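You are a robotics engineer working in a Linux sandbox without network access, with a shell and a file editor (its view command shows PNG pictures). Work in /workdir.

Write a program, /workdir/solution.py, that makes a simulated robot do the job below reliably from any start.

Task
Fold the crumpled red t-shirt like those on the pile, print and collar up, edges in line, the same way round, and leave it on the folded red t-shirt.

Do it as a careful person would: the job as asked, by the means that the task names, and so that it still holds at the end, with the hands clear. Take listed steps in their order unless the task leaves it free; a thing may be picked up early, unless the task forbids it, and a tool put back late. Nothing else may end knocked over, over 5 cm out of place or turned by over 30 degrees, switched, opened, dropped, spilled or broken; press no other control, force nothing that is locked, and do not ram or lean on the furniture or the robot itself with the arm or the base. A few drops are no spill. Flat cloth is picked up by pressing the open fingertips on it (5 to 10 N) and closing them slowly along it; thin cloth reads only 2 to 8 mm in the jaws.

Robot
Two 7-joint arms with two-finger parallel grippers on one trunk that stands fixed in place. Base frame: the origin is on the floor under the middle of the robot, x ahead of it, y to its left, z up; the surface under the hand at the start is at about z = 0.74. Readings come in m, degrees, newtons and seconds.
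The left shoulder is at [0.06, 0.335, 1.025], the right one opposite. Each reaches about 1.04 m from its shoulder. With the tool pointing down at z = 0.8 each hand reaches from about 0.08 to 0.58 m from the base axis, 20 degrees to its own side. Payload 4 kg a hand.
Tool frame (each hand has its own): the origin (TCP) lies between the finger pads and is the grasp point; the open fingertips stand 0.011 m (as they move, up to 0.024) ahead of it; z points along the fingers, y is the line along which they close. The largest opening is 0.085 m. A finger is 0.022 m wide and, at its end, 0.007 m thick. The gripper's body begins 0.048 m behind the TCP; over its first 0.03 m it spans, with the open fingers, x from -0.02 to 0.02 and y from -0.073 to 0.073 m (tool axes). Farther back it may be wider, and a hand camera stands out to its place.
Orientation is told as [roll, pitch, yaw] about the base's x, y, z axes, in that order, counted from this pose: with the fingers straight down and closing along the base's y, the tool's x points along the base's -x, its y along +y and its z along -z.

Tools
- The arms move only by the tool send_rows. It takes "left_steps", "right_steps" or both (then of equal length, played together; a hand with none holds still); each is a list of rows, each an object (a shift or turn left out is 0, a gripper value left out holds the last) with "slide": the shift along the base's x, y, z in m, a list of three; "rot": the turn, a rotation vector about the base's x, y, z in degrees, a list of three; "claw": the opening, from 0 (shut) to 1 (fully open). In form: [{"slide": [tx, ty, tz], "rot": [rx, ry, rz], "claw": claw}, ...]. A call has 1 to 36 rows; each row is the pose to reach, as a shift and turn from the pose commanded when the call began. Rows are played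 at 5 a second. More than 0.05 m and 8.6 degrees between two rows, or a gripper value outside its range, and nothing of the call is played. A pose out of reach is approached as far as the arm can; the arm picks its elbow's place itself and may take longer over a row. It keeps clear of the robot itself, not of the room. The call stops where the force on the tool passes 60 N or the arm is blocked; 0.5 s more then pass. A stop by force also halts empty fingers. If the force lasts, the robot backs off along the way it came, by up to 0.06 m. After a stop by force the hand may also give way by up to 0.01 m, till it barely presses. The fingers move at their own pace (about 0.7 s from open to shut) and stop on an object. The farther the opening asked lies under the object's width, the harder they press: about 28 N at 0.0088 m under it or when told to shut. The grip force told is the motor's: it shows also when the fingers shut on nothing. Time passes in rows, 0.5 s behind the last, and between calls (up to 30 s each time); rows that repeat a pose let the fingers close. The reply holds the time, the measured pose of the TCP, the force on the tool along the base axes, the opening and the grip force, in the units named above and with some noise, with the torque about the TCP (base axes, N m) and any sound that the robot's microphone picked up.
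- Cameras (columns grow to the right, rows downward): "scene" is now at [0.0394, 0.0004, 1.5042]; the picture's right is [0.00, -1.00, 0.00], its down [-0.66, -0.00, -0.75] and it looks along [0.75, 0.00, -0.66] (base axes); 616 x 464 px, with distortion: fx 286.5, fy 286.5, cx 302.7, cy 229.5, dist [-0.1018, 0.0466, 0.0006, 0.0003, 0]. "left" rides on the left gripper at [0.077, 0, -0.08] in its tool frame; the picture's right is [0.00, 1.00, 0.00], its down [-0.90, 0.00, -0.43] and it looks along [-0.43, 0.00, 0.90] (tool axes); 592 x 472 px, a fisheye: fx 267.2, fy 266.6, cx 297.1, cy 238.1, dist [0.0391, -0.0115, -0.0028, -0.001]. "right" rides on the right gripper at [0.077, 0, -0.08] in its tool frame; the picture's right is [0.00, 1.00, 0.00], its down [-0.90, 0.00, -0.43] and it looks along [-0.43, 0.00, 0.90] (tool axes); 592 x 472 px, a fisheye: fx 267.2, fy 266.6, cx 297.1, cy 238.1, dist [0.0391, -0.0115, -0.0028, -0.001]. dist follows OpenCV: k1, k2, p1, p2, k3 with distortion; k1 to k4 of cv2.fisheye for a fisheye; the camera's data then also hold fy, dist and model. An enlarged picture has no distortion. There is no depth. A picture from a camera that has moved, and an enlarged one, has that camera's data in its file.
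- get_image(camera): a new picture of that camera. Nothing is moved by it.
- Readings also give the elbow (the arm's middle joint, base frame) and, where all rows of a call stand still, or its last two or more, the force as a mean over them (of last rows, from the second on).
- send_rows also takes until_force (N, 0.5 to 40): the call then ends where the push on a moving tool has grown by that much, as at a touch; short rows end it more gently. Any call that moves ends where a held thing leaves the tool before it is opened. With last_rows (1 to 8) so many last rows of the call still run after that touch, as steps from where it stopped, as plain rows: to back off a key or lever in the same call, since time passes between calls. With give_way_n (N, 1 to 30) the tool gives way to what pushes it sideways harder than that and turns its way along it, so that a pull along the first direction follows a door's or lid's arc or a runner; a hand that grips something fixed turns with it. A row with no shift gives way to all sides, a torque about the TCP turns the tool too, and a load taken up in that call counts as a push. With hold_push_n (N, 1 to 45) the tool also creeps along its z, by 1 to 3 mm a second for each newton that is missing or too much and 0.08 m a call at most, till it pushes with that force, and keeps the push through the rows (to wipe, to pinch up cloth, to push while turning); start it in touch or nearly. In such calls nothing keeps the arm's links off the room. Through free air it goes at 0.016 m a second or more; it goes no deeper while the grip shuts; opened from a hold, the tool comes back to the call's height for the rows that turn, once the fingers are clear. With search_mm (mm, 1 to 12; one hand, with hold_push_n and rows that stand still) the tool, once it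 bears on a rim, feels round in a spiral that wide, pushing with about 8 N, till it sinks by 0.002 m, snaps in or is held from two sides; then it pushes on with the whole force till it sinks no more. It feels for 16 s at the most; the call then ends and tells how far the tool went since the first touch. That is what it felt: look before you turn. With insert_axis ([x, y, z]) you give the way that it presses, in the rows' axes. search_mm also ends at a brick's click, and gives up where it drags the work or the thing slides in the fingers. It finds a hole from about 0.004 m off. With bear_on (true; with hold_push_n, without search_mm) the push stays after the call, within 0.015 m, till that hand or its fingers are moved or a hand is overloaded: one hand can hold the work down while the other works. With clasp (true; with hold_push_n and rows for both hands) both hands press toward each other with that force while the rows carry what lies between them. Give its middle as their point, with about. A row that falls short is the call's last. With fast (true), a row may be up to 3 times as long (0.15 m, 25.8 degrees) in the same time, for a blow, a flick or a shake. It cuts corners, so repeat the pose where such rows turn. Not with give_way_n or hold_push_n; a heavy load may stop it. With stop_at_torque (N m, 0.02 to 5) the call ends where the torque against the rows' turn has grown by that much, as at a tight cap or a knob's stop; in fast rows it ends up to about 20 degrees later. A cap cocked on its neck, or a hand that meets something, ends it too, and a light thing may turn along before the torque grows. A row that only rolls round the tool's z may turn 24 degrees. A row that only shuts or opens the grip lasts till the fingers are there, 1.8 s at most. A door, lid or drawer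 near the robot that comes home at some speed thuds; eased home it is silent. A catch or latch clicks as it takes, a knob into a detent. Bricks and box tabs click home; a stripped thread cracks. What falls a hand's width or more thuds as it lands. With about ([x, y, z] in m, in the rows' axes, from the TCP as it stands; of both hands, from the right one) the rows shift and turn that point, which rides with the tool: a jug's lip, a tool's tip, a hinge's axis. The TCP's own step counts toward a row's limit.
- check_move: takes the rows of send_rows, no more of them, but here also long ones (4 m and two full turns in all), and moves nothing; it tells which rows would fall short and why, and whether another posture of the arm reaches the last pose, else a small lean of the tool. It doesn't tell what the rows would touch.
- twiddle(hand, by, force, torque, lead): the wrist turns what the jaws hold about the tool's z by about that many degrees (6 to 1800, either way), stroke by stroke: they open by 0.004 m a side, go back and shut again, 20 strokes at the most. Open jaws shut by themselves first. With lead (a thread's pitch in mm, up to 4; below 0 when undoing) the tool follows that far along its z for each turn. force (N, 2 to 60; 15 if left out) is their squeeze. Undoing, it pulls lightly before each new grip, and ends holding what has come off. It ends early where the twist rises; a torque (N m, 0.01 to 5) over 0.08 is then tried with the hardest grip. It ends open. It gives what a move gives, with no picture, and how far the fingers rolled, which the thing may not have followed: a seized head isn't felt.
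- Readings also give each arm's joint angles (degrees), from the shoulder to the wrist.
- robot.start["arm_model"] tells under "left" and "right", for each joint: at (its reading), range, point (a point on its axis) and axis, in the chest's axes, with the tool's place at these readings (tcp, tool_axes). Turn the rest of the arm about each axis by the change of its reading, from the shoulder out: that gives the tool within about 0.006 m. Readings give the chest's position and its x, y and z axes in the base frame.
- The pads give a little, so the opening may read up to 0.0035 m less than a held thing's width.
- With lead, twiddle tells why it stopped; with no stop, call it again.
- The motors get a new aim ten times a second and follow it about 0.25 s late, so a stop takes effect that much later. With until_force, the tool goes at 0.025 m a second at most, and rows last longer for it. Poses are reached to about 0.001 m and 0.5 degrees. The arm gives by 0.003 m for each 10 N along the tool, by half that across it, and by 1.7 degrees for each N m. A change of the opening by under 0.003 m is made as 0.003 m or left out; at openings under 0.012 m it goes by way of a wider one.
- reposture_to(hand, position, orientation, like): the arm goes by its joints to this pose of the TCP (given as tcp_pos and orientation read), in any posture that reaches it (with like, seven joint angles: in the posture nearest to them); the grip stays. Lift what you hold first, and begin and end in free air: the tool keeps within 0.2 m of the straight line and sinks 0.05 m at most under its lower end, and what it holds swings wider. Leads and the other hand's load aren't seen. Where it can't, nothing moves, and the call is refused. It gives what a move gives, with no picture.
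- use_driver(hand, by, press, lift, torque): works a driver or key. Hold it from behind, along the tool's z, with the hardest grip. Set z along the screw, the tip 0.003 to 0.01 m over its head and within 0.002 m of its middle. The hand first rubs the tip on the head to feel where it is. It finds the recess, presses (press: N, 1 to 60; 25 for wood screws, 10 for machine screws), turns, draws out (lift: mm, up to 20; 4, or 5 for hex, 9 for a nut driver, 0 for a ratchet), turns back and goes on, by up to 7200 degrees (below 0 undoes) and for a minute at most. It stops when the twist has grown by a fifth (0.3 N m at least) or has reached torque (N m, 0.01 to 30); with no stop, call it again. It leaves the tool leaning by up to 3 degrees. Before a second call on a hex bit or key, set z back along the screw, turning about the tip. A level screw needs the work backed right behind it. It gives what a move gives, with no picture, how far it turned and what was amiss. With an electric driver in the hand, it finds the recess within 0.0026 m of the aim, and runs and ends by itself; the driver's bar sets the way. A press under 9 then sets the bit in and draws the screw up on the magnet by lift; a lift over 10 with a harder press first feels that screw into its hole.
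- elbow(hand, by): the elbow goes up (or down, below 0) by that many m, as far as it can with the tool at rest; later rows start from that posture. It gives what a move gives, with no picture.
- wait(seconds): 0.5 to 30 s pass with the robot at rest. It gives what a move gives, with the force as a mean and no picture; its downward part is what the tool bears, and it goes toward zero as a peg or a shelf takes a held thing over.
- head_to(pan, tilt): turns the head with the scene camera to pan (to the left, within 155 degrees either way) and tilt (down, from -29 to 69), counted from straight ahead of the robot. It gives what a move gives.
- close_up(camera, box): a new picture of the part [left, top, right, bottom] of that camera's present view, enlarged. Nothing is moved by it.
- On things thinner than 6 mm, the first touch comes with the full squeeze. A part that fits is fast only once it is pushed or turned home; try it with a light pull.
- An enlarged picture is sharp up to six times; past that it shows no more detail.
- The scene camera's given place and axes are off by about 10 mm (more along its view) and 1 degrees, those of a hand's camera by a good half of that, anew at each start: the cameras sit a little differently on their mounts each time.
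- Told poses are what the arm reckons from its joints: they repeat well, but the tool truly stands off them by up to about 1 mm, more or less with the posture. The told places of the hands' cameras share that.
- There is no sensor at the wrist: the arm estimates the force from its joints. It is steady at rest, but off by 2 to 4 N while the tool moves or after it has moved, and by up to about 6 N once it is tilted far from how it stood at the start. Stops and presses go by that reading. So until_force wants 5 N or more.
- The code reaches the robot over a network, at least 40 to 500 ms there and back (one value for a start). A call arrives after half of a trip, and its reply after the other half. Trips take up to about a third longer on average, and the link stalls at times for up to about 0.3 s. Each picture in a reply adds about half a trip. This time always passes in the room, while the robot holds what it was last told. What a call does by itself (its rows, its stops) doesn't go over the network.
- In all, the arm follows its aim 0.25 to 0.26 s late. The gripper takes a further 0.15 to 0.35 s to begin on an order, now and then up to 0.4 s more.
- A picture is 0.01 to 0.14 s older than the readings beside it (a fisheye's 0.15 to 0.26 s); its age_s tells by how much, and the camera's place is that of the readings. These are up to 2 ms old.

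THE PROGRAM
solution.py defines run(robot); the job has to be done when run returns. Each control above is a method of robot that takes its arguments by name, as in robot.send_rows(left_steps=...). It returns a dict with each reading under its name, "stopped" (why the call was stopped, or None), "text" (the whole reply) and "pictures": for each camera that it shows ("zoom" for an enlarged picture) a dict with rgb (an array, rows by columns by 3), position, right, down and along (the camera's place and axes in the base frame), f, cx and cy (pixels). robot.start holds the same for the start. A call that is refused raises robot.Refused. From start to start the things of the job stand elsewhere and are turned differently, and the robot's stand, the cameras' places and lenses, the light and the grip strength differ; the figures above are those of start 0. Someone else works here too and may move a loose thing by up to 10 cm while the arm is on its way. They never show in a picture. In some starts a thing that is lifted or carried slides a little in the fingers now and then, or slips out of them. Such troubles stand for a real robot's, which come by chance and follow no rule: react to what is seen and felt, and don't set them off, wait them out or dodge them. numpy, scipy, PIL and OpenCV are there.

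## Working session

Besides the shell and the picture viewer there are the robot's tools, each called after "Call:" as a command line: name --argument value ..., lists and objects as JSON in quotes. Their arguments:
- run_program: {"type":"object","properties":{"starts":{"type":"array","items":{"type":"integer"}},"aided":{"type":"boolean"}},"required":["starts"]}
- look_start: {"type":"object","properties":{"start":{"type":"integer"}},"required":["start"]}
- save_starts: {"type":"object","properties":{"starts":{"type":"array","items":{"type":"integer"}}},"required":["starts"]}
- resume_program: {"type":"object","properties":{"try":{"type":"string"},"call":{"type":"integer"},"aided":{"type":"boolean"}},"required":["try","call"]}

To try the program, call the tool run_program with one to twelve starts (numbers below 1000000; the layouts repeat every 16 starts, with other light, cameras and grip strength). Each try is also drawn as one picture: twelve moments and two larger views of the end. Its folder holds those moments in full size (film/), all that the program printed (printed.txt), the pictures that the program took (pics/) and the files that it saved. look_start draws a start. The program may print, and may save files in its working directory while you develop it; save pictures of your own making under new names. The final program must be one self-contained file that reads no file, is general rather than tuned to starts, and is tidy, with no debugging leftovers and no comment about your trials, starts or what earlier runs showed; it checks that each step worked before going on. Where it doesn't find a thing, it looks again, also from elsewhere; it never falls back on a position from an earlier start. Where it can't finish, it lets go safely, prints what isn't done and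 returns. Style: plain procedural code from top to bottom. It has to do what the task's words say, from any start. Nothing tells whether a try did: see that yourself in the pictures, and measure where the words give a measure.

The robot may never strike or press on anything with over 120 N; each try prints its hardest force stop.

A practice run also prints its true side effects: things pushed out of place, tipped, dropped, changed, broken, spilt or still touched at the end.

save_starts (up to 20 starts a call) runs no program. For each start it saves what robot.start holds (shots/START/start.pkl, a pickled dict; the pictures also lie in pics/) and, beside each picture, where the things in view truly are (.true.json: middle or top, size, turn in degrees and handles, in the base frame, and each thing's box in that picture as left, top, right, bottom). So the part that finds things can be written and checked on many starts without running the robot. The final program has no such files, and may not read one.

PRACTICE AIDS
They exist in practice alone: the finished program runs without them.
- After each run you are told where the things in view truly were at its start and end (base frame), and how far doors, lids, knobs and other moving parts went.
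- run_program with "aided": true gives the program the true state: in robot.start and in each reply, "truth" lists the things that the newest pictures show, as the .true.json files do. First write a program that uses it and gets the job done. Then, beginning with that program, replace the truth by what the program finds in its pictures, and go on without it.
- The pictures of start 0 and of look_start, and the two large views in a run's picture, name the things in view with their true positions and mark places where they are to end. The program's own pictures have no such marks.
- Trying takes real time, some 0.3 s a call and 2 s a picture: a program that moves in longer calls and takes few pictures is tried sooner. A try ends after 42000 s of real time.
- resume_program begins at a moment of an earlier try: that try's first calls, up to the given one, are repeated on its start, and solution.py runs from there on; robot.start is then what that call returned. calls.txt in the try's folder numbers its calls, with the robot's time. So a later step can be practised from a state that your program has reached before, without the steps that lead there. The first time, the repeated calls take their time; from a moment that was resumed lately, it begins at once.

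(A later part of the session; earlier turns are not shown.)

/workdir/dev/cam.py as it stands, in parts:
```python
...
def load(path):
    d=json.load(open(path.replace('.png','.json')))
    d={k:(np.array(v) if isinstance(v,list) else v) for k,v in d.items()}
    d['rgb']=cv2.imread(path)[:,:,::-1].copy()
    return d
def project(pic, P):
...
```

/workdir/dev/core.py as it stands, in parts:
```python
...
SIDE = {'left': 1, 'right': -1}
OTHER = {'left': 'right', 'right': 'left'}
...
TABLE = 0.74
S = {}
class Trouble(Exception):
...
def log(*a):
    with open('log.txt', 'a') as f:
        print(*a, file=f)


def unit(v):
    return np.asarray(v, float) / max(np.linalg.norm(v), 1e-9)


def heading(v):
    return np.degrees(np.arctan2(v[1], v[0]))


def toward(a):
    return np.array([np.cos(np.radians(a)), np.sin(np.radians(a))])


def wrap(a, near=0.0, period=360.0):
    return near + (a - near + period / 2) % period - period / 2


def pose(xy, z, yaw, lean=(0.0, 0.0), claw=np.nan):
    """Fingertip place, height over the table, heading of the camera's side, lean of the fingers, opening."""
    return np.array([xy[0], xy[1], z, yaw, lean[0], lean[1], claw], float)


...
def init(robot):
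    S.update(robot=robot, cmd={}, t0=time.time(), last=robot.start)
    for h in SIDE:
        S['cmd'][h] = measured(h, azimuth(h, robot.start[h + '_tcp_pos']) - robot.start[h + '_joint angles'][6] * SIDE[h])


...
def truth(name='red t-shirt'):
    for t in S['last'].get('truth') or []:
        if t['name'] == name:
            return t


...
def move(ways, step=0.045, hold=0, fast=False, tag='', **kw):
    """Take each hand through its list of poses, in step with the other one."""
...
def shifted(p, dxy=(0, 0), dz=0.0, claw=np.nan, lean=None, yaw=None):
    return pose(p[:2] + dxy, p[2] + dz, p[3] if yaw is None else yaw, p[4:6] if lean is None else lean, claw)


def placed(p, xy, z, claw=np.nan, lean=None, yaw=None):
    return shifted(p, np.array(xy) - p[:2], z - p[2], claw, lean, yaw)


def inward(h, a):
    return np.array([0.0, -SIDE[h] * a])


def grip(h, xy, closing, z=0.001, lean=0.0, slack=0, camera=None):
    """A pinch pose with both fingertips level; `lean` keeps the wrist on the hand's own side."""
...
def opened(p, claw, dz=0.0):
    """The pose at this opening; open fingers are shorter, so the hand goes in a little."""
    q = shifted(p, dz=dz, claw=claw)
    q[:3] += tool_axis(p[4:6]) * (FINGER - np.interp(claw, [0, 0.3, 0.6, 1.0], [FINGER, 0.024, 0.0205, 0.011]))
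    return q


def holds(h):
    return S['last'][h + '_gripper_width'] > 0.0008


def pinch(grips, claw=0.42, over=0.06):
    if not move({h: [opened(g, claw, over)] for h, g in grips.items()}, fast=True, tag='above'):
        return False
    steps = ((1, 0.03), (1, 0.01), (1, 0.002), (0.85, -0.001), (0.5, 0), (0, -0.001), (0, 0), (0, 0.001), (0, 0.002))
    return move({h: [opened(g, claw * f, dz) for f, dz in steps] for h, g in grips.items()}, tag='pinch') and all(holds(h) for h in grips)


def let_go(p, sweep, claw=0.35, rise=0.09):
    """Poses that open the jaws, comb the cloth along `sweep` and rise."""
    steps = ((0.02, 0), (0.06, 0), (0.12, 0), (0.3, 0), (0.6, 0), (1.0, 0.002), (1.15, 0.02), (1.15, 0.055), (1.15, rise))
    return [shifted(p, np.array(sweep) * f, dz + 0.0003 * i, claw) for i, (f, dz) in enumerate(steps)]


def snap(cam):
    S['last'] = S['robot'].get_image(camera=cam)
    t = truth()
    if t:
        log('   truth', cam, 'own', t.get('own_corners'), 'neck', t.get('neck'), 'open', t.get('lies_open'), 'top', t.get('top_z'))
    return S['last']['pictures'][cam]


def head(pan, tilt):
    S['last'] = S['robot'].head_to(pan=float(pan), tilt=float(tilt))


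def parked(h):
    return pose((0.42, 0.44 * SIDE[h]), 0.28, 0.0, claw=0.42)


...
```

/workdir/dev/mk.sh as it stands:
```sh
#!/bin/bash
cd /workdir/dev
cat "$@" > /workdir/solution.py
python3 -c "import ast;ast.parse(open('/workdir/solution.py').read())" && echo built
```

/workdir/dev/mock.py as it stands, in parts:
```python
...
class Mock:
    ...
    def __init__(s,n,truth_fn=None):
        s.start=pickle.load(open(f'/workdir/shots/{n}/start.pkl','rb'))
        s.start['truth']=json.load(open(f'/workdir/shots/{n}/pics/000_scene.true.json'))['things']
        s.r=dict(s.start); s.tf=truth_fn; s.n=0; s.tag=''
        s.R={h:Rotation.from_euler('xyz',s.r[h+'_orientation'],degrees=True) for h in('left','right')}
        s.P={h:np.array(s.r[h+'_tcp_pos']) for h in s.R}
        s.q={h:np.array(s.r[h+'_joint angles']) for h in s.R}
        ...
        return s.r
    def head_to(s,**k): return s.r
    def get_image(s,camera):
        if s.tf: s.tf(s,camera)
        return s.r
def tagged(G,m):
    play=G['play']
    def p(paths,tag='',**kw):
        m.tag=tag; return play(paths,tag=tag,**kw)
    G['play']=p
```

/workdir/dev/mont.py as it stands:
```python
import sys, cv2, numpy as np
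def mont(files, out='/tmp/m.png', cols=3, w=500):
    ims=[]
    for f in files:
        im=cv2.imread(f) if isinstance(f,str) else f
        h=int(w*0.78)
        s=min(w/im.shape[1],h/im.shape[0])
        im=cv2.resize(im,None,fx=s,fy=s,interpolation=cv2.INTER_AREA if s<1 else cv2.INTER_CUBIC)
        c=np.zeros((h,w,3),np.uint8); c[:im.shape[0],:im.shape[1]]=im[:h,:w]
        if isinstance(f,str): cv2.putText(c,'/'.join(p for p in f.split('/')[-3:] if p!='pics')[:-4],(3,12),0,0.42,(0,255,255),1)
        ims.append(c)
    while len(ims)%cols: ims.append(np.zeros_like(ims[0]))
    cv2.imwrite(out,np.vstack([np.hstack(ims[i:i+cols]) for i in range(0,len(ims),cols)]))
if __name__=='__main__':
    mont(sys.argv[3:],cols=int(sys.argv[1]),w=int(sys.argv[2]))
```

```bash
cd /workdir/dev; grep -h "left the tool" ../runs/010*/log.txt | head; python3 - <<'E'
import re,glob,ast,numpy as np
for f in sorted(glob.glob('../runs/010_start*/log.txt')):
    l=[x for x in open(f) if 'truth right' in x][0]
    own=np.array(ast.literal_eval(re.search(r'own (\[\[.*?\]\])',l).group(1)))
    print(f.split('/')[2],np.linalg.norm(own[:3,:2]-own[3,:2],axis=1).round(3),own[1:3,2])
E
cat > see.py <<'E'
from scipy.optimize import least_squares
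from scipy.spatial import cKDTree

HALF_SHIRT = [(0, 0), (0, 0.153), (0.257, 0.157), (0.258, 0.2), (0.335, 0.24), (0.393, 0.135), (0.444, 0.052), (0.424, 0.025), (0.422, 0)]
SHIRT = np.array(HALF_SHIRT + [(u, -v) for u, v in HALF_SHIRT[-2:0:-1]])


def corrected(pic, fix):
    axes = np.array([pic['right'], pic['down'], pic['along']], float)
    right, down, along = Rotation.from_rotvec(fix[3:]).as_matrix() @ axes
    return dict(pic, right=right, down=down, along=along, position=np.array(pic['position']) + fix[:3] @ axes)


def on_plane(pic, uv, z):
    """Where the rays through these pixels meet the level z over the table."""
    uv = np.asarray(uv, float).reshape(-1, 1, 2)
    K = np.array([[pic['f'], 0, pic['cx']], [0, pic.get('fy', pic['f']), pic['cy']], [0, 0, 1]], float)
    undistort = cv2.fisheye.undistortPoints if pic.get('model') == 'fisheye' else cv2.undistortPoints
    n = undistort(uv, K, np.array(pic.get('dist', np.zeros(4)), float)).reshape(-1, 2)
    d = n[:, :1] * pic['right'] + n[:, 1:] * pic['down'] + pic['along']
    return pic['position'][:2] + d[:, :2] * ((TABLE + z - pic['position'][2]) / np.minimum(d[:, 2], -0.05))[:, None]


def redness(rgb):
    rgb = cv2.GaussianBlur(rgb.astype(np.float32), (0, 0), 0.9)
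    return rgb[..., 0] / (rgb[..., 1] + rgb[..., 2] + 4)


def red_contours(pic):
    """Pixel outlines of the red things in a picture."""
    r = cv2.resize(redness(pic['rgb']), None, fx=2, fy=2, interpolation=cv2.INTER_LINEAR)
    if (r > 1.05).sum() < 400:
        return []
    level = np.median(r[r > 1.05])
    mask = cv2.morphologyEx((r > 0.72 * level).astype(np.uint8), cv2.MORPH_OPEN, np.ones((3, 3)))
    found = []
    for c in cv2.findContours(mask, cv2.RETR_EXTERNAL, cv2.CHAIN_APPROX_NONE)[0]:
        if cv2.contourArea(c) > 600:
            inside = cv2.drawContours(np.zeros_like(mask), [c], 0, 1, -1) & mask
            if np.median(r[inside > 0]) > 0.88 * level:
                found.append(c[:, 0] / 2.0 - 0.25)
    return found


def area_of(shape):
    return cv2.contourArea(shape.astype(np.float32))


def middle_of(shape):
    m = cv2.moments(shape.astype(np.float32))
    return np.array([m['m10'], m['m01']]) / m['m00']


def evenly(shape, step=0.002):
    loop = np.vstack([shape, shape[:1]])
    s = np.r_[0, np.cumsum(np.linalg.norm(np.diff(loop, axis=0), axis=1))]
    t = np.arange(0, s[-1], step)
    return np.c_[np.interp(t, s, loop[:, 0]), np.interp(t, s, loop[:, 1])]


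def contour_near(pic, xy, z, within=0.25):
    """The pixel outline of the piece of red cloth nearest to xy."""
    best = None
    for c in red_contours(pic):
        shape = on_plane(pic, c, z)
        if area_of(shape) > 0.012:
            d = np.linalg.norm(middle_of(shape) - xy)
            if d < within:
                best, within = c, d
    return best


def outline(pic, xy, z=0.003, within=0.25):
    c = contour_near(pic, xy, z, within)
    if c is None:
        raise Trouble('the shirt is not in view')
    return evenly(on_plane(pic, c, z))


def gaps(points, shape):
    """Signed distances of points from a closed outline."""
    t = np.roll(shape, -3, 0) - np.roll(shape, 3, 0)
    n = np.c_[t[:, 1], -t[:, 0]] / np.maximum(np.linalg.norm(t, axis=1), 1e-9)[:, None]
    d, k = cKDTree(shape).query(points)
    along = ((points - shape[k]) * n[k]).sum(1)
    return np.where(d < 0.004, along, np.sign(along) * d)


def mount_error(pics, xy):
    """The camera's error on its mount that makes several views of the flat cloth agree."""
    contours = [contour_near(p, xy, 0.003) for p in pics]
    spread = np.r_[[0.005] * 3, [0.008] * 3]

    def misfit(f):
        shapes = [on_plane(corrected(p, f * spread), c, 0.003) for p, c in zip(pics, contours)]
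        return np.concatenate([gaps(shapes[i - 1][::8], shapes[i]) / 0.0015 for i in range(len(pics))] + [f])
    f = np.zeros(6)
    for scale in (4.0, 1.0):
        f = least_squares(misfit, f, loss='cauchy', f_scale=scale, diff_step=None, x_scale=1.0, max_nfev=15).x
    return f * spread


def frame_of(q):
    u = toward(np.degrees(q[2]))
    return np.array(q[:2]), u, np.array([u[1], -u[0]])


def fit_shirt(shape, guess):
    """Middle of the hem, the way to the collar and the way across, with the shirt's own outline laid there."""
    model = evenly(SHIRT)
    u = toward(guess)
    q = np.r_[middle_of(shape) - u * middle_of(SHIRT)[0], np.radians(guess)]

    def laid(q):
        o, u, v = frame_of(q)
        return o + model[:, :1] * u + model[:, 1:] * v
    for scale in (0.02, 0.004):
        q = least_squares(lambda q: gaps(laid(q)[::3], shape), q, loss='cauchy', f_scale=scale, x_scale=[1, 1, 4], max_nfev=20).x
    return (*frame_of(q), laid(q))


def edge_from(shape, start, way, band=0.008):
    """The point where the outline ends, going from `start` along `way`."""
    d = shape - start
    near = np.abs(d @ [-way[1], way[0]]) < band
    if not near.any():
        raise Trouble('no edge of cloth where one should be')
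    return start + way * (d[near] @ way).max()
E
cat > r2.py <<'E'
V = dict(hallow=-0.005, sallow=0.0, carry='straddle', bite=0.012, cz=0.001, cclaw=0.55, comb=0.03, combz=0.014, drag=0.025)


def view(h, xy, z=0.28, yaw=0.0):
    move({h: [pose(xy, z, yaw, claw=1.0)], OTHER[h]: [parked(OTHER[h])]}, fast=True, hold=1, tag='look')
    return corrected(snap(h), S['fix'][h])


def arc(p, to, height, z, lean=None, yaw=None, n=8):
    lean = p[4:6] if lean is None else lean
    yaw = p[3] if yaw is None else yaw
    return [placed(p, p[:2] + (to - p[:2]) * (1 - np.cos(np.pi * f)) / 2, p[2] + (z - p[2]) * f + height * np.sin(np.pi * f), lean=p[4:6] + (lean - p[4:6]) * f, yaw=p[3] + (yaw - p[3]) * f) for f in np.linspace(0, 1, n + 1)[1:]]


def edge_pinch(grips, outs, claw):
    """The inner finger stands still on the cloth while the outer one sweeps the edge up to it."""
    half = claw * 0.0425
    if not move({h: [opened(shifted(g, outs[h] * half), claw, 0.06)] for h, g in grips.items()}, fast=True, tag='above'):
        return False
    steps = ((1, 0.03), (1, 0.01), (1, 0.002), (0.85, -0.001), (0.55, 0), (0.25, -0.0005), (0, -0.001), (0, 0), (0, 0.001), (0, 0.002))
    return move({h: [opened(shifted(g, outs[h] * half * f), claw * f, dz) for f, dz in steps] for h, g in grips.items()}, tag='pinch') and all(holds(h) for h in grips)


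def flip(h, edge, out, to, across, bite, z, comb):
    g = grip(h, edge - out * bite, heading(out), slack=15, camera=0)
    out = toward(wrap(g[3] + 90, heading(out), 180))
    if not edge_pinch({h: g}, {h: out}, (bite + 0.008) / 0.085):
        raise Trouble('flip pinch')
    after = out - 2 * across * (out @ across)
    way = arc(g, to, 0.3 * np.linalg.norm(to - g[:2]) + 0.01, z, np.zeros(2), g[3] + wrap(heading(-after) - heading(out)), 6)
    if not move({h: way + let_go(way[-1], after * comb, 0.3, 0.08)}, tag='flip'):
        raise Trouble('flip')


def both(*pairs):
    return {h: [p[h] for p in pairs] for h in SIDE}


def sides():
    c = np.array(truth()['centre'][:2])
    pics = [view('right', c + d, 0.28, yaw) for d, yaw in (((-0.02, -0.06), -70), ((-0.02, 0.06), 70), ((0.04, 0), 0))]
    S['fix']['right'] = mount_error(pics, c)
    log('fix', S['fix']['right'].round(4))
    shape = outline(corrected(pics[2], S['fix']['right']), c)
    o, u, v, model = fit_shirt(shape, 180)
    log('frame', o, u, 'neck', edge_from(shape, o, u))
    half = 0.09
    cuffs = {}
    for h, s in SIDE.items():
        out = unit(s * v * 0.89 - u * 0.46)
        cuffs[h] = edge_from(shape, o + u * 0.3 + s * v * 0.215, out, 0.012), out
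    for h, s in SIDE.items():
        e = edge_from(shape, o + u * 0.025, s * v)
        r = s * (e - o) @ v - 0.018 - half
        flip(h, e, s * v, e - s * v * (0.018 + 2 * r - V['hallow']), v, 0.018, 0.008, 0.025)
        shape = outline(view('right', o + u * 0.18), c)
    for h in ('right', 'left'):
        s = SIDE[h]
        e0, out = cuffs[h]
        e = edge_from(shape, e0 - u * 0.015, out, 0.012)
        p = e0 - out * 0.022
        r = s * (p - o) @ v - half
        log('cuff', e0, e)
        flip(h, e, out, p - s * v * (2 * r - V['sallow']), v, 0.022, 0.012, 0.035)
        shape = outline(view('right', o + u * 0.18), c)
    return o, u, v


def strip_frame(c):
    shape = outline(view('right', c + [0.04, 0]), c, 0.006)
    (mx, my), (a, b), ang = cv2.minAreaRect(shape.astype(np.float32))
    u = toward(wrap(ang, 180, 90)); v = np.array([u[1], -u[0]]); m = np.array([mx, my])
    return shape, m, u, v


def halve():
    shape, m, u, v = strip_frame(np.array(truth()['centre'][:2]))
    hem, top = ((shape - m) @ u).min(), ((shape - m) @ u).max()
    log('strip', m, u, hem, top, [(round((edge_from(shape, m + u * a, v) - m) @ v, 3), round((edge_from(shape, m + u * a, -v) - m) @ v, 3)) for a in (-0.2, -0.1, 0, 0.08, 0.16)])
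    line = top - 0.22 + (V['bite'] if V['carry'] == 'top' else 0)
    grips, to = {}, {}
    for h, s in SIDE.items():
        side = edge_from(shape, m + u * (hem + 0.025), s * v)
        e = edge_from(shape, side - s * v * 0.022, -u)
        grips[h] = grip(h, e + u * 0.02, heading(u), lean=22, slack=60, camera=90)
        to[h] = m + u * (2 * line - (grips[h][:2] - m) @ u - 0.015) + s * v * 0.066
    outs = {h: toward(wrap(g[3] + 90, heading(-u), 180)) for h, g in grips.items()}
    move({h: [shifted(g, inward(h, -0.04), 0.12, 0.42)] for h, g in grips.items()}, fast=True, tag='near')
    if not edge_pinch(grips, outs, 0.36):
        raise Trouble('hem pinch')
    ways = {h: arc(g, to[h], 0.11, 0.026, inward(h, 28), wrap(heading(v), g[3], 180), 10) for h, g in grips.items()}
    move({h: w + let_go(w[-1], u * 0.02) for h, w in ways.items()}, tag='half fold')


def deliver():
    pile = truth('red pile')
    shape, m, u, v = strip_frame(np.array(truth()['centre'][:2]))
    head(0, 55); zoom_on(m, 0.02)
    fold = ((shape - m) @ u).min()
    log('packet', m, u, fold, ((shape - m) @ u).max(), ((shape - m) @ v).max())
    px, py, pz = pile['top']
    f = toward(pile['yaw'] + 90); side = np.array([-f[1], f[0]]); mid = np.array([px, py]); pz -= TABLE
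    goal = {h: mid - f * (0.114 - 0.015) + SIDE[h] * side * 0.068 for h in SIDE}
    lean = {'left': 12.0, 'right': 28.0}
    grips = {h: grip(h, m + u * (fold + V['bite']) + SIDE[h] * v * 0.068, heading(u), z=V['cz'], lean=lean[h], slack=30, camera=90) for h in SIDE}
    move({h: [shifted(g, inward(h, -0.04), 0.12, 0.42)] for h, g in grips.items()}, fast=True, tag='near')
    if not pinch(grips, V['cclaw']):
        raise Trouble('packet pinch')
    snap('left'); snap('right')
    turn = heading(f) - heading(-u)

    def over(dx, z):
        return {h: placed(g, goal[h] + f * dx, pz + z, yaw=g[3] + turn) for h, g in grips.items()}
    lift = [{h: shifted(g, u * a, z) for h, g in grips.items()} for a, z in ((0.01, 0.04), (0.07, 0.14), (0.17, 0.23), (0.18, 0.3))]
    move(both(*lift, over(0.21 + V['drag'], 0.25)), hold=2, tag='carry')
    head(25, 50); zoom_on(mid + f * 0.1, pz + 0.12)
    move(both(over(0.21 + V['drag'], 0.21), over(0.1, 0.115), over(0.02, 0.035), over(0, V['combz'])), step=0.03, tag='place')
    snap('left')
    move({h: let_go(S['cmd'][h], -f * V['comb'], 0.4) for h in SIDE}, tag='free')
    view('left', mid + [0.05, 0], 0.26)
    move({'left': [pose((0.45, 0.7), 0.3, 30)]}, fast=True)
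    zoom_on(mid, pz)


def zoom_on(xy, z, size=0.2):
    p = snap('scene')
    d = np.r_[xy, TABLE + z] - p['position']
    a, b, r = np.array([d @ p['right'], d @ p['down'], size]) / (d @ p['along']) * p['f']
    box = [max(0, p['cx'] + a - r), max(0, p['cy'] + b - r * 0.75), min(615, p['cx'] + a + r), min(463, p['cy'] + b + r * 0.75)]
    S['last'] = S['robot'].close_up(camera='scene', box=[int(x) for x in box])


def run(robot):
    init(robot)
    S['fix'] = {h: np.zeros(6) for h in SIDE}
    snap('scene')
    try:
        sides()
        snap('scene')
        halve()
        snap('scene')
        deliver()
    except Trouble as e:
        print('stopped:', e)
E
./mk.sh core.py see.py r2.py; cat > t7.py <<'E'
import runpy,time,numpy as np,cv2
from cam import load
G=runpy.run_path('/workdir/solution.py')
for f,c in (('010_start6/pics/028_right',(0.53,-0.08)),('010_start14/pics/028_right',(0.6,-0.1)),('010_start5/pics/028_right',(0.6,0))):
    p=load('../runs/'+f+'.png'); t=time.time()
    sh=G['outline'](p,np.array(c)); o,u,v,m=G['fit_shirt'](sh,180)
    print(o,u,G['edge_from'](sh,o,u),time.time()-t, np.percentile(np.abs(G['gaps'](m,sh)),[50,80,95,100]).round(4))
pics=[load('../runs/011_start6/pics/075_right.png')]*2; t=time.time()
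print(G['mount_error'](pics,np.array([0.53,-0.08])),time.time()-t)
E
python3 t7.py; python3 -c "
import pickle; s=pickle.load(open('/workdir/shots/0/start.pkl','rb')); print({k:type(v).__name__ for k,v in s['pictures']['left'].items()})"
```

```text
010_start0 [0.186 0.338 0.393] [0.741 0.741]
010_start1 [0.183 0.339 0.399] [0.742 0.744]
010_start12 [0.188 0.326 0.4  ] [0.742 0.747]
010_start14 [0.147 0.335 0.378] [0.742 0.743]
010_start15 [0.201 0.355 0.394] [0.745 0.744]
010_start2 [0.173 0.325 0.399] [0.742 0.746]
010_start3 [0.158 0.312 0.371] [0.742 0.75 ]
010_start4 [0.19  0.328 0.398] [0.742 0.748]
010_start5 [0.188 0.362 0.415] [0.742 0.743]
010_start6 [0.194 0.327 0.38 ] [0.741 0.743]
010_start7 [0.154 0.332 0.363] [0.743 0.742]
010_start8 [0.164 0.308 0.384] [0.742 0.745]
built
[ 0.74390631 -0.08679542] [-0.99935957  0.03578336] [ 0.32192728 -0.07168592] 0.05457139015197754 [0.0017 0.0041 0.0097 0.0179]
[ 0.83679846 -0.10882509] [-0.99790765  0.06465544] [ 0.41746889 -0.08165631] 0.04752612113952637 [0.005  0.0155 0.0322 0.0402]
[ 0.8474815  -0.01038814] [-0.99861941  0.05252884] [0.45365685 0.01032761] 0.04255318641662598 [0.0076 0.0162 0.0359 0.0547]
[0. 0. 0. 0. 0. 0.] 0.02723383903503418
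{'position': 'ndarray', 'right': 'ndarray', 'down': 'ndarray', 'along': 'ndarray', 'f': 'float', 'cx': 'float', 'cy': 'float', 'fy': 'float', 'dist': 'ndarray', 'model': 'str', 'age_s': 'float', 'rgb': 'ndarray'}
```

Call:
resume_program --try "010_start6" --call 23 --aided true

```text
start 6: the program ran to its end; ended at 65 s after 10 calls; force stops 0; side effects: kids tee is still touched; picture: runs/012_start6/film.png
truly, at the start (base frame, m): red pile top [0.516, 0.32, 0.794], turned -90.0 degrees; red t-shirt middle [0.56, -0.315, 0.766], its own corners (two of the hem, then the upper outer ends) [[0.547, -0.33, 0.741], [0.613, -0.317, 0.741], [0.654, -0.308, 0.745], [0.468, -0.353, 0.741]], the middle of its top edge [0.668, -0.353, 0.741], 24% lying open; folded red t-shirt middle [0.511, 0.316, 0.783], turned -89.0 degrees; folded red t-shirt middle [0.521, 0.32, 0.762], turned -91.0 degrees; shirt board middle [0.516, 0.32, 0.746], turned -90.0 degrees
truly, at the end (base frame, m): red pile top [0.516, 0.32, 0.794], turned -90.0 degrees; red t-shirt middle [0.522, -0.079, 0.747], its own corners (two of the hem, then the upper outer ends) [[0.732, -0.032, 0.804], [0.737, -0.232, 0.742], [0.413, -0.296, 0.752], [0.441, 0.134, 0.755]], the middle of its top edge [0.326, -0.065, 0.742], 85% lying open; folded red t-shirt middle [0.511, 0.316, 0.783], turned -89.0 degrees; folded red t-shirt middle [0.521, 0.32, 0.762], turned -91.0 degrees; shirt board middle [0.516, 0.32, 0.746], turned -90.0 degrees
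stopped: flip
```

```bash
cd /workdir/dev; cut -c1-260 ../runs/012_start6/log.txt | tail -22; tail -3 ../runs/012_start6/calls.txt; python3 mont.py 3 450 $(ls ../runs/012_start6/pics/*right.png)
```

```text
   truth scene own [[0.745, 0.055, 0.742], [0.737, -0.232, 0.742], [0.413, -0.296, 0.752], [0.42, 0.132, 0.753]] neck [0.324, -0.068, 0.742] open 0.93 top 0.768
[look] t=54.8 real=2 stop=
     r 0.499 -0.134 0.280 -70 0 -0 F=[0.0, 1.6, -1.7] w=0.0851 g=0 q=[51, 27, 45, 77, -19, 82, -77]
     l 0.421 0.440 0.280 -0 -0 0 F=[-2.1, -0.9, 1.2] w=0.0356 g=0 q=[0, 10, 21, 96, -3, 74, 21]
   truth right own [[0.745, 0.055, 0.742], [0.737, -0.232, 0.742], [0.413, -0.296, 0.752], [0.42, 0.132, 0.753]] neck [0.324, -0.068, 0.742] open 0.93 top 0.768
[look] t=57.3 real=4 stop=
     r 0.499 -0.014 0.279 70 -0 0 F=[-0.4, -0.9, -0.3] w=0.0851 g=0 q=[10, 44, -60, 60, 37, 93, 10]
     l 0.421 0.440 0.280 0 -0 0 F=[-1.9, -0.6, 1.2] w=0.0356 g=0 q=[0, 10, 21, 96, -3, 74, 21]
   truth right own [[0.745, 0.055, 0.742], [0.737, -0.232, 0.742], [0.413, -0.296, 0.752], [0.42, 0.132, 0.753]] neck [0.324, -0.068, 0.742] open 0.93 top 0.768
[look] t=59.0 real=6 stop=
     r 0.560 -0.074 0.281 -0 0 -0 F=[-1.0, 0.3, -1.6] w=0.0851 g=0 q=[26, 36, -2, 56, 1, 87, -28]
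     l 0.421 0.440 0.280 -0 -0 0 F=[-2.0, -0.5, 1.2] w=0.0356 g=0 q=[0, 10, 21, 96, -3, 74, 21]
   truth right own [[0.745, 0.055, 0.742], [0.737, -0.232, 0.742], [0.413, -0.296, 0.752], [0.42, 0.132, 0.753]] neck [0.324, -0.068, 0.742] open 0.93 top 0.768
fix [ 0.0077  0.0034 -0.0405 -0.0016  0.0343 -0.0782]
frame [ 0.72794118 -0.12296764] [-0.98826778  0.15273115] neck [ 0.30914146 -0.05824453]
[above] t=61.4 real=8 stop=
     l 0.732 0.062 0.062 -8 6 -0 F=[-2.0, -0.8, 0.3] w=0.0264 g=0 q=[26, 65, 13, 36, -10, 73, -10]
[pinch] t=63.9 real=28 stop=
     l 0.729 0.048 0.004 -8 6 -1 F=[-1.1, 0.2, 0.3] w=0.0023 g=5 q=[27, 69, 12, 39, -11, 66, -10]
[flip] t=65.2 real=37 stop=
     l 0.718 -0.029 0.065 -9 9 -4 F=[-3.1, -0.5, 0.8] w=0.0023 g=6 q=[32, 66, 12, 35, -11, 69, -16]
     ! left hand out of reach, approached as far as the arm can: row 3 (row 3: the arm would meet the other arm; short by 0.004 m and 0.0 degrees)
31 61.4 s send_rows
32 63.9 s send_rows
33 65.2 s send_rows
```

View /tmp/m.png

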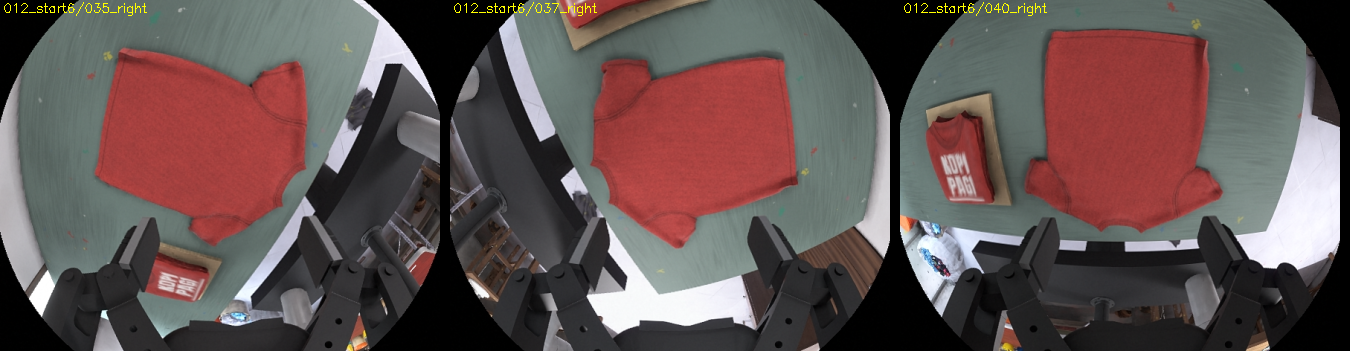

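```bash
cd /workdir/dev; cat > t8.py <<'E'
import runpy,time,numpy as np,cv2,glob
from cam import load
G=runpy.run_path('/workdir/solution.py')
pics=[load(f) for f in sorted(glob.glob('../runs/012_start6/pics/*right.png'))]
c=np.array([0.52,-0.08])
def draw(fix):
    im=np.full((600,600,3),255,np.uint8)
    for p,col in zip(pics,((255,0,0),(0,160,0),(0,0,255))):
        sh=G['outline'](G['corrected'](p,fix),c)
        cv2.polylines(im,[np.c_[300-(sh[:,1]-c[1])*1000,300-(sh[:,0]-c[0])*1000].round().astype(np.int32)],True,col,1)
    for q in [[0.745, 0.055], [0.737, -0.232], [0.413, -0.296], [0.42, 0.132],[0.324,-0.068]]:
        cv2.circle(im,(round(300-(q[1]-c[1])*1000),round(300-(q[0]-c[0])*1000)),2,(0,0,0),-1)
    return im
t=time.time(); f=G['mount_error'](pics,c); print(f.round(4),time.time()-t,[p['age_s'] for p in pics])
cv2.imwrite('/tmp/m.png',np.hstack([draw(np.zeros(6)),draw(f)]))
E
python3 t8.py
```

```text
[ 0.0077  0.0034 -0.0405 -0.0016  0.0343 -0.0782] 0.2550966739654541 [0.231, 0.247, 0.228]
```

View /tmp/m.png

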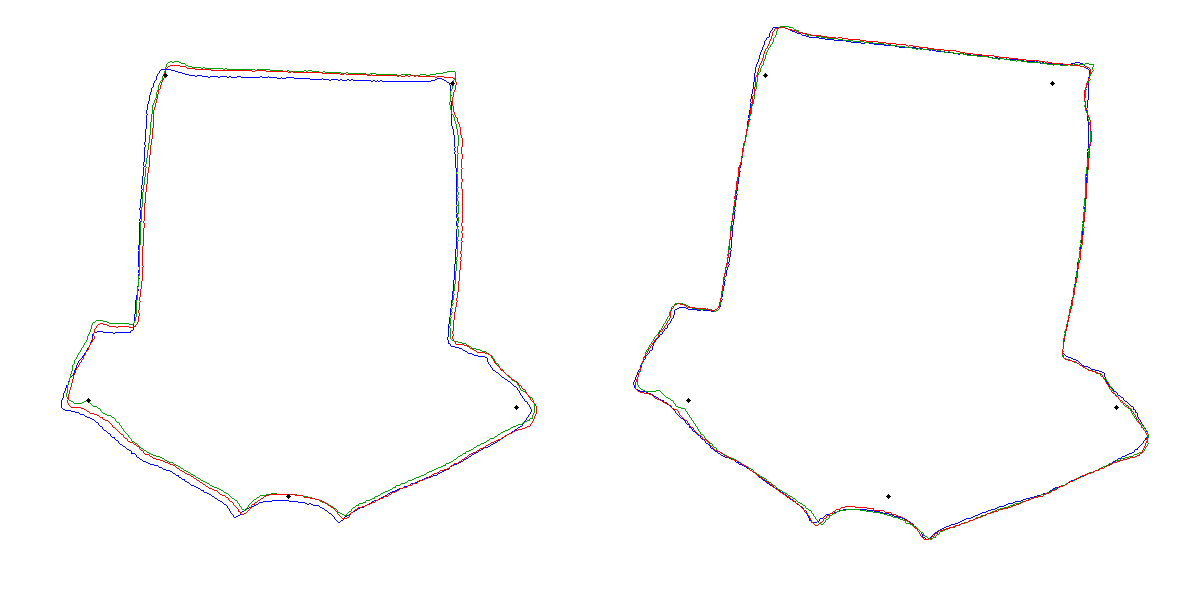

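```bash
cd /workdir/dev; python3 - <<'E'
s=open('see.py').read()
a=s.index("    def misfit(f):"); b=s.index("    return f * spread")
s=s[:a]+'''    def misfit(f, scale):
        shapes = [on_plane(corrected(p, f * spread), c, 0.003) for p, c in zip(pics, contours)]
        d = np.concatenate([gaps(shapes[i - 1][::8], shapes[i]) for i in range(len(pics))]) / scale
        return np.r_[0.5 * np.sign(d) * np.sqrt(np.log1p(d * d)), f]
    f = np.zeros(6)
    for scale in (0.006, 0.0015):
        f = least_squares(misfit, f, args=(scale,), max_nfev=15).x
'''+s[b:]
open('see.py','w').write(s)
s=open('r2.py').read()
s=s.replace("(((-0.02, -0.06), -70), ((-0.02, 0.06), 70), ((0.04, 0), 0))","(((0, -0.03), 80), ((0.03, 0.08), 0), ((0.03, -0.08), 0))")
s=s.replace("""    if not move({h: [opened(shifted(g, outs[h] * half), claw, 0.06)] for h, g in grips.items()}, fast=True, tag='above'):""","""    if len(grips) == 1:
        idle = OTHER[next(iter(grips))]
        if np.linalg.norm((S['cmd'][idle] - parked(idle))[:3]) > 0.05:
            move({idle: [parked(idle)]}, fast=True, tag='park')
    if not move({h: [opened(shifted(g, outs[h] * half), claw, 0.06)] for h, g in grips.items()}, fast=True, tag='above'):""")
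s=s.replace("""    for h, s in SIDE.items():
        e = edge_from(shape, o + u * 0.025""","""    for h in ('right', 'left'):
        s = SIDE[h]
        e = edge_from(shape, o + u * 0.025""")
open('r2.py','w').write(s)
s=open('mock.py').read()
s=s.replace("""    def head_to(s,**k): return s.r
    def get_image(s,camera):
        if s.tf: s.tf(s,camera)
        return s.r
""","""    def head_to(s,**k): return s.r
    def close_up(s,**k): return s.r
    def get_image(s,camera):
        import cam, cv2
        pic=dict(s.start['pictures'][camera])
        if camera!='scene':
            p0=s.start['pictures'][camera]; R0=Rotation.from_euler('xyz',s.start[camera+'_orientation'],degrees=True); D=s.R[camera]*R0.inv()
            for k in ('right','down','along'): pic[k]=D.apply(p0[k])
            pic['position']=s.P[camera]+D.apply(p0['position']-np.array(s.start[camera+'_tcp_pos']))
        ax=np.array([pic['right'],pic['down'],pic['along']]); n=Rotation.from_rotvec(s.err[3:]).as_matrix()@ax
        true=dict(pic,right=n[0],down=n[1],along=n[2],position=pic['position']+s.err[:3]@ax)
        im=np.zeros_like(pic['rgb']); im[:]=(80,92,85)
        for poly,z,col in s.polys:
            L=np.vstack([np.linspace(a,b,20) for a,b in zip(poly,np.roll(poly,-1,0))])
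            uv=cam.project(true,np.c_[L,np.full(len(L),0.74+z)])
            cv2.fillPoly(im,[np.clip(uv*16,-1e6,1e6).round().astype(np.int32)],col,cv2.LINE_AA,4)
        pic['rgb']=im; s.r=dict(s.r,pictures={camera:pic})
        return s.r
""").replace("s.n=0; s.tag=''","s.n=0; s.tag=''; s.polys=[]; s.err=np.array([0.004,-0.003,0.005,0.006,-0.005,0.007])")
open('mock.py','w').write(s)
E
cat > t9.py <<'E'
from mock import *
os.makedirs('/tmp/mk',exist_ok=True); os.chdir('/tmp/mk')
for n,hx,yc in ((6,0.745,-0.085),(1,0.85,-0.08),(5,0.85,0.0),(0,0.88,-0.03)):
    g=runpy.run_path('/workdir/solution.py'); G=g['run'].__globals__
    m=Mock(n); tagged(G,m); sh=[t for t in m.r['truth'] if t['name']=='red t-shirt'][0]
    def lay(P): P=np.array(P,float); m.polys=[(np.c_[hx-P[:,0],yc+P[:,1]],0.003,(120,45,42))]; sh['centre']=list(m.polys[0][0].mean(0))
    lay(G['SHIRT']); cnt={}
    play=G['play']
    def p(paths,tag='',**kw):
        cnt[tag]=cnt.get(tag,0)+1
        if tag=='flip' and cnt[tag]==4: lay([(0,.09),(0.42,.09),(0.444,.05),(0.444,-.05),(0.42,-.09),(0,-.09)])
        if tag=='half fold': lay([(0.22,.09),(0.42,.09),(0.444,.05),(0.444,-.05),(0.42,-.09),(0.22,-.09)])
        return play(paths,tag=tag,**kw)
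    G['play']=p
    print('start',n); open('log.txt','w').close()
    g['run'](m); print('  t',round(m.r['t']),'calls',m.n); os.system('grep -E "^fix|^frame" log.txt'); os.rename('log.txt',f'log{n}.txt')
E
./mk.sh core.py see.py r2.py; python3 t8.py; python3 t9.py | cut -c1-150
```

```text
built
[-0.0037  0.0005 -0.0055 -0.0022  0.0026 -0.0112] 0.2212071418762207 [0.231, 0.247, 0.228]
fix [ 0.0041 -0.0034  0.0046  0.0066 -0.0045  0.0064]
frame [ 0.74480702 -0.0852639 ] [-0.99999856  0.00169611] neck [ 0.322204   -0.08454712]
fix [ 0.0042 -0.0035  0.0044  0.0071 -0.0043  0.007 ]
frame [ 0.84969884 -0.08007893] [-0.99999938  0.00111566] neck [ 0.42692921 -0.07960727]
fix [ 0.0043 -0.003   0.0046  0.006  -0.004   0.0065]
frame [ 8.49769608e-01 -2.45731486e-04] [-0.99999891  0.00147347] neck [4.28414933e-01 3.75123429e-04]
fix [ 0.0043 -0.0025  0.005   0.0046 -0.0041  0.0065]
frame [ 0.87981377 -0.03025674] [-0.99999897  0.00143528] neck [ 0.45829816 -0.02965175]
start 6
  t 87 calls 35
start 1
  t 88 calls 35
start 5
  t 88 calls 35
start 0
  t 88 calls 35
```

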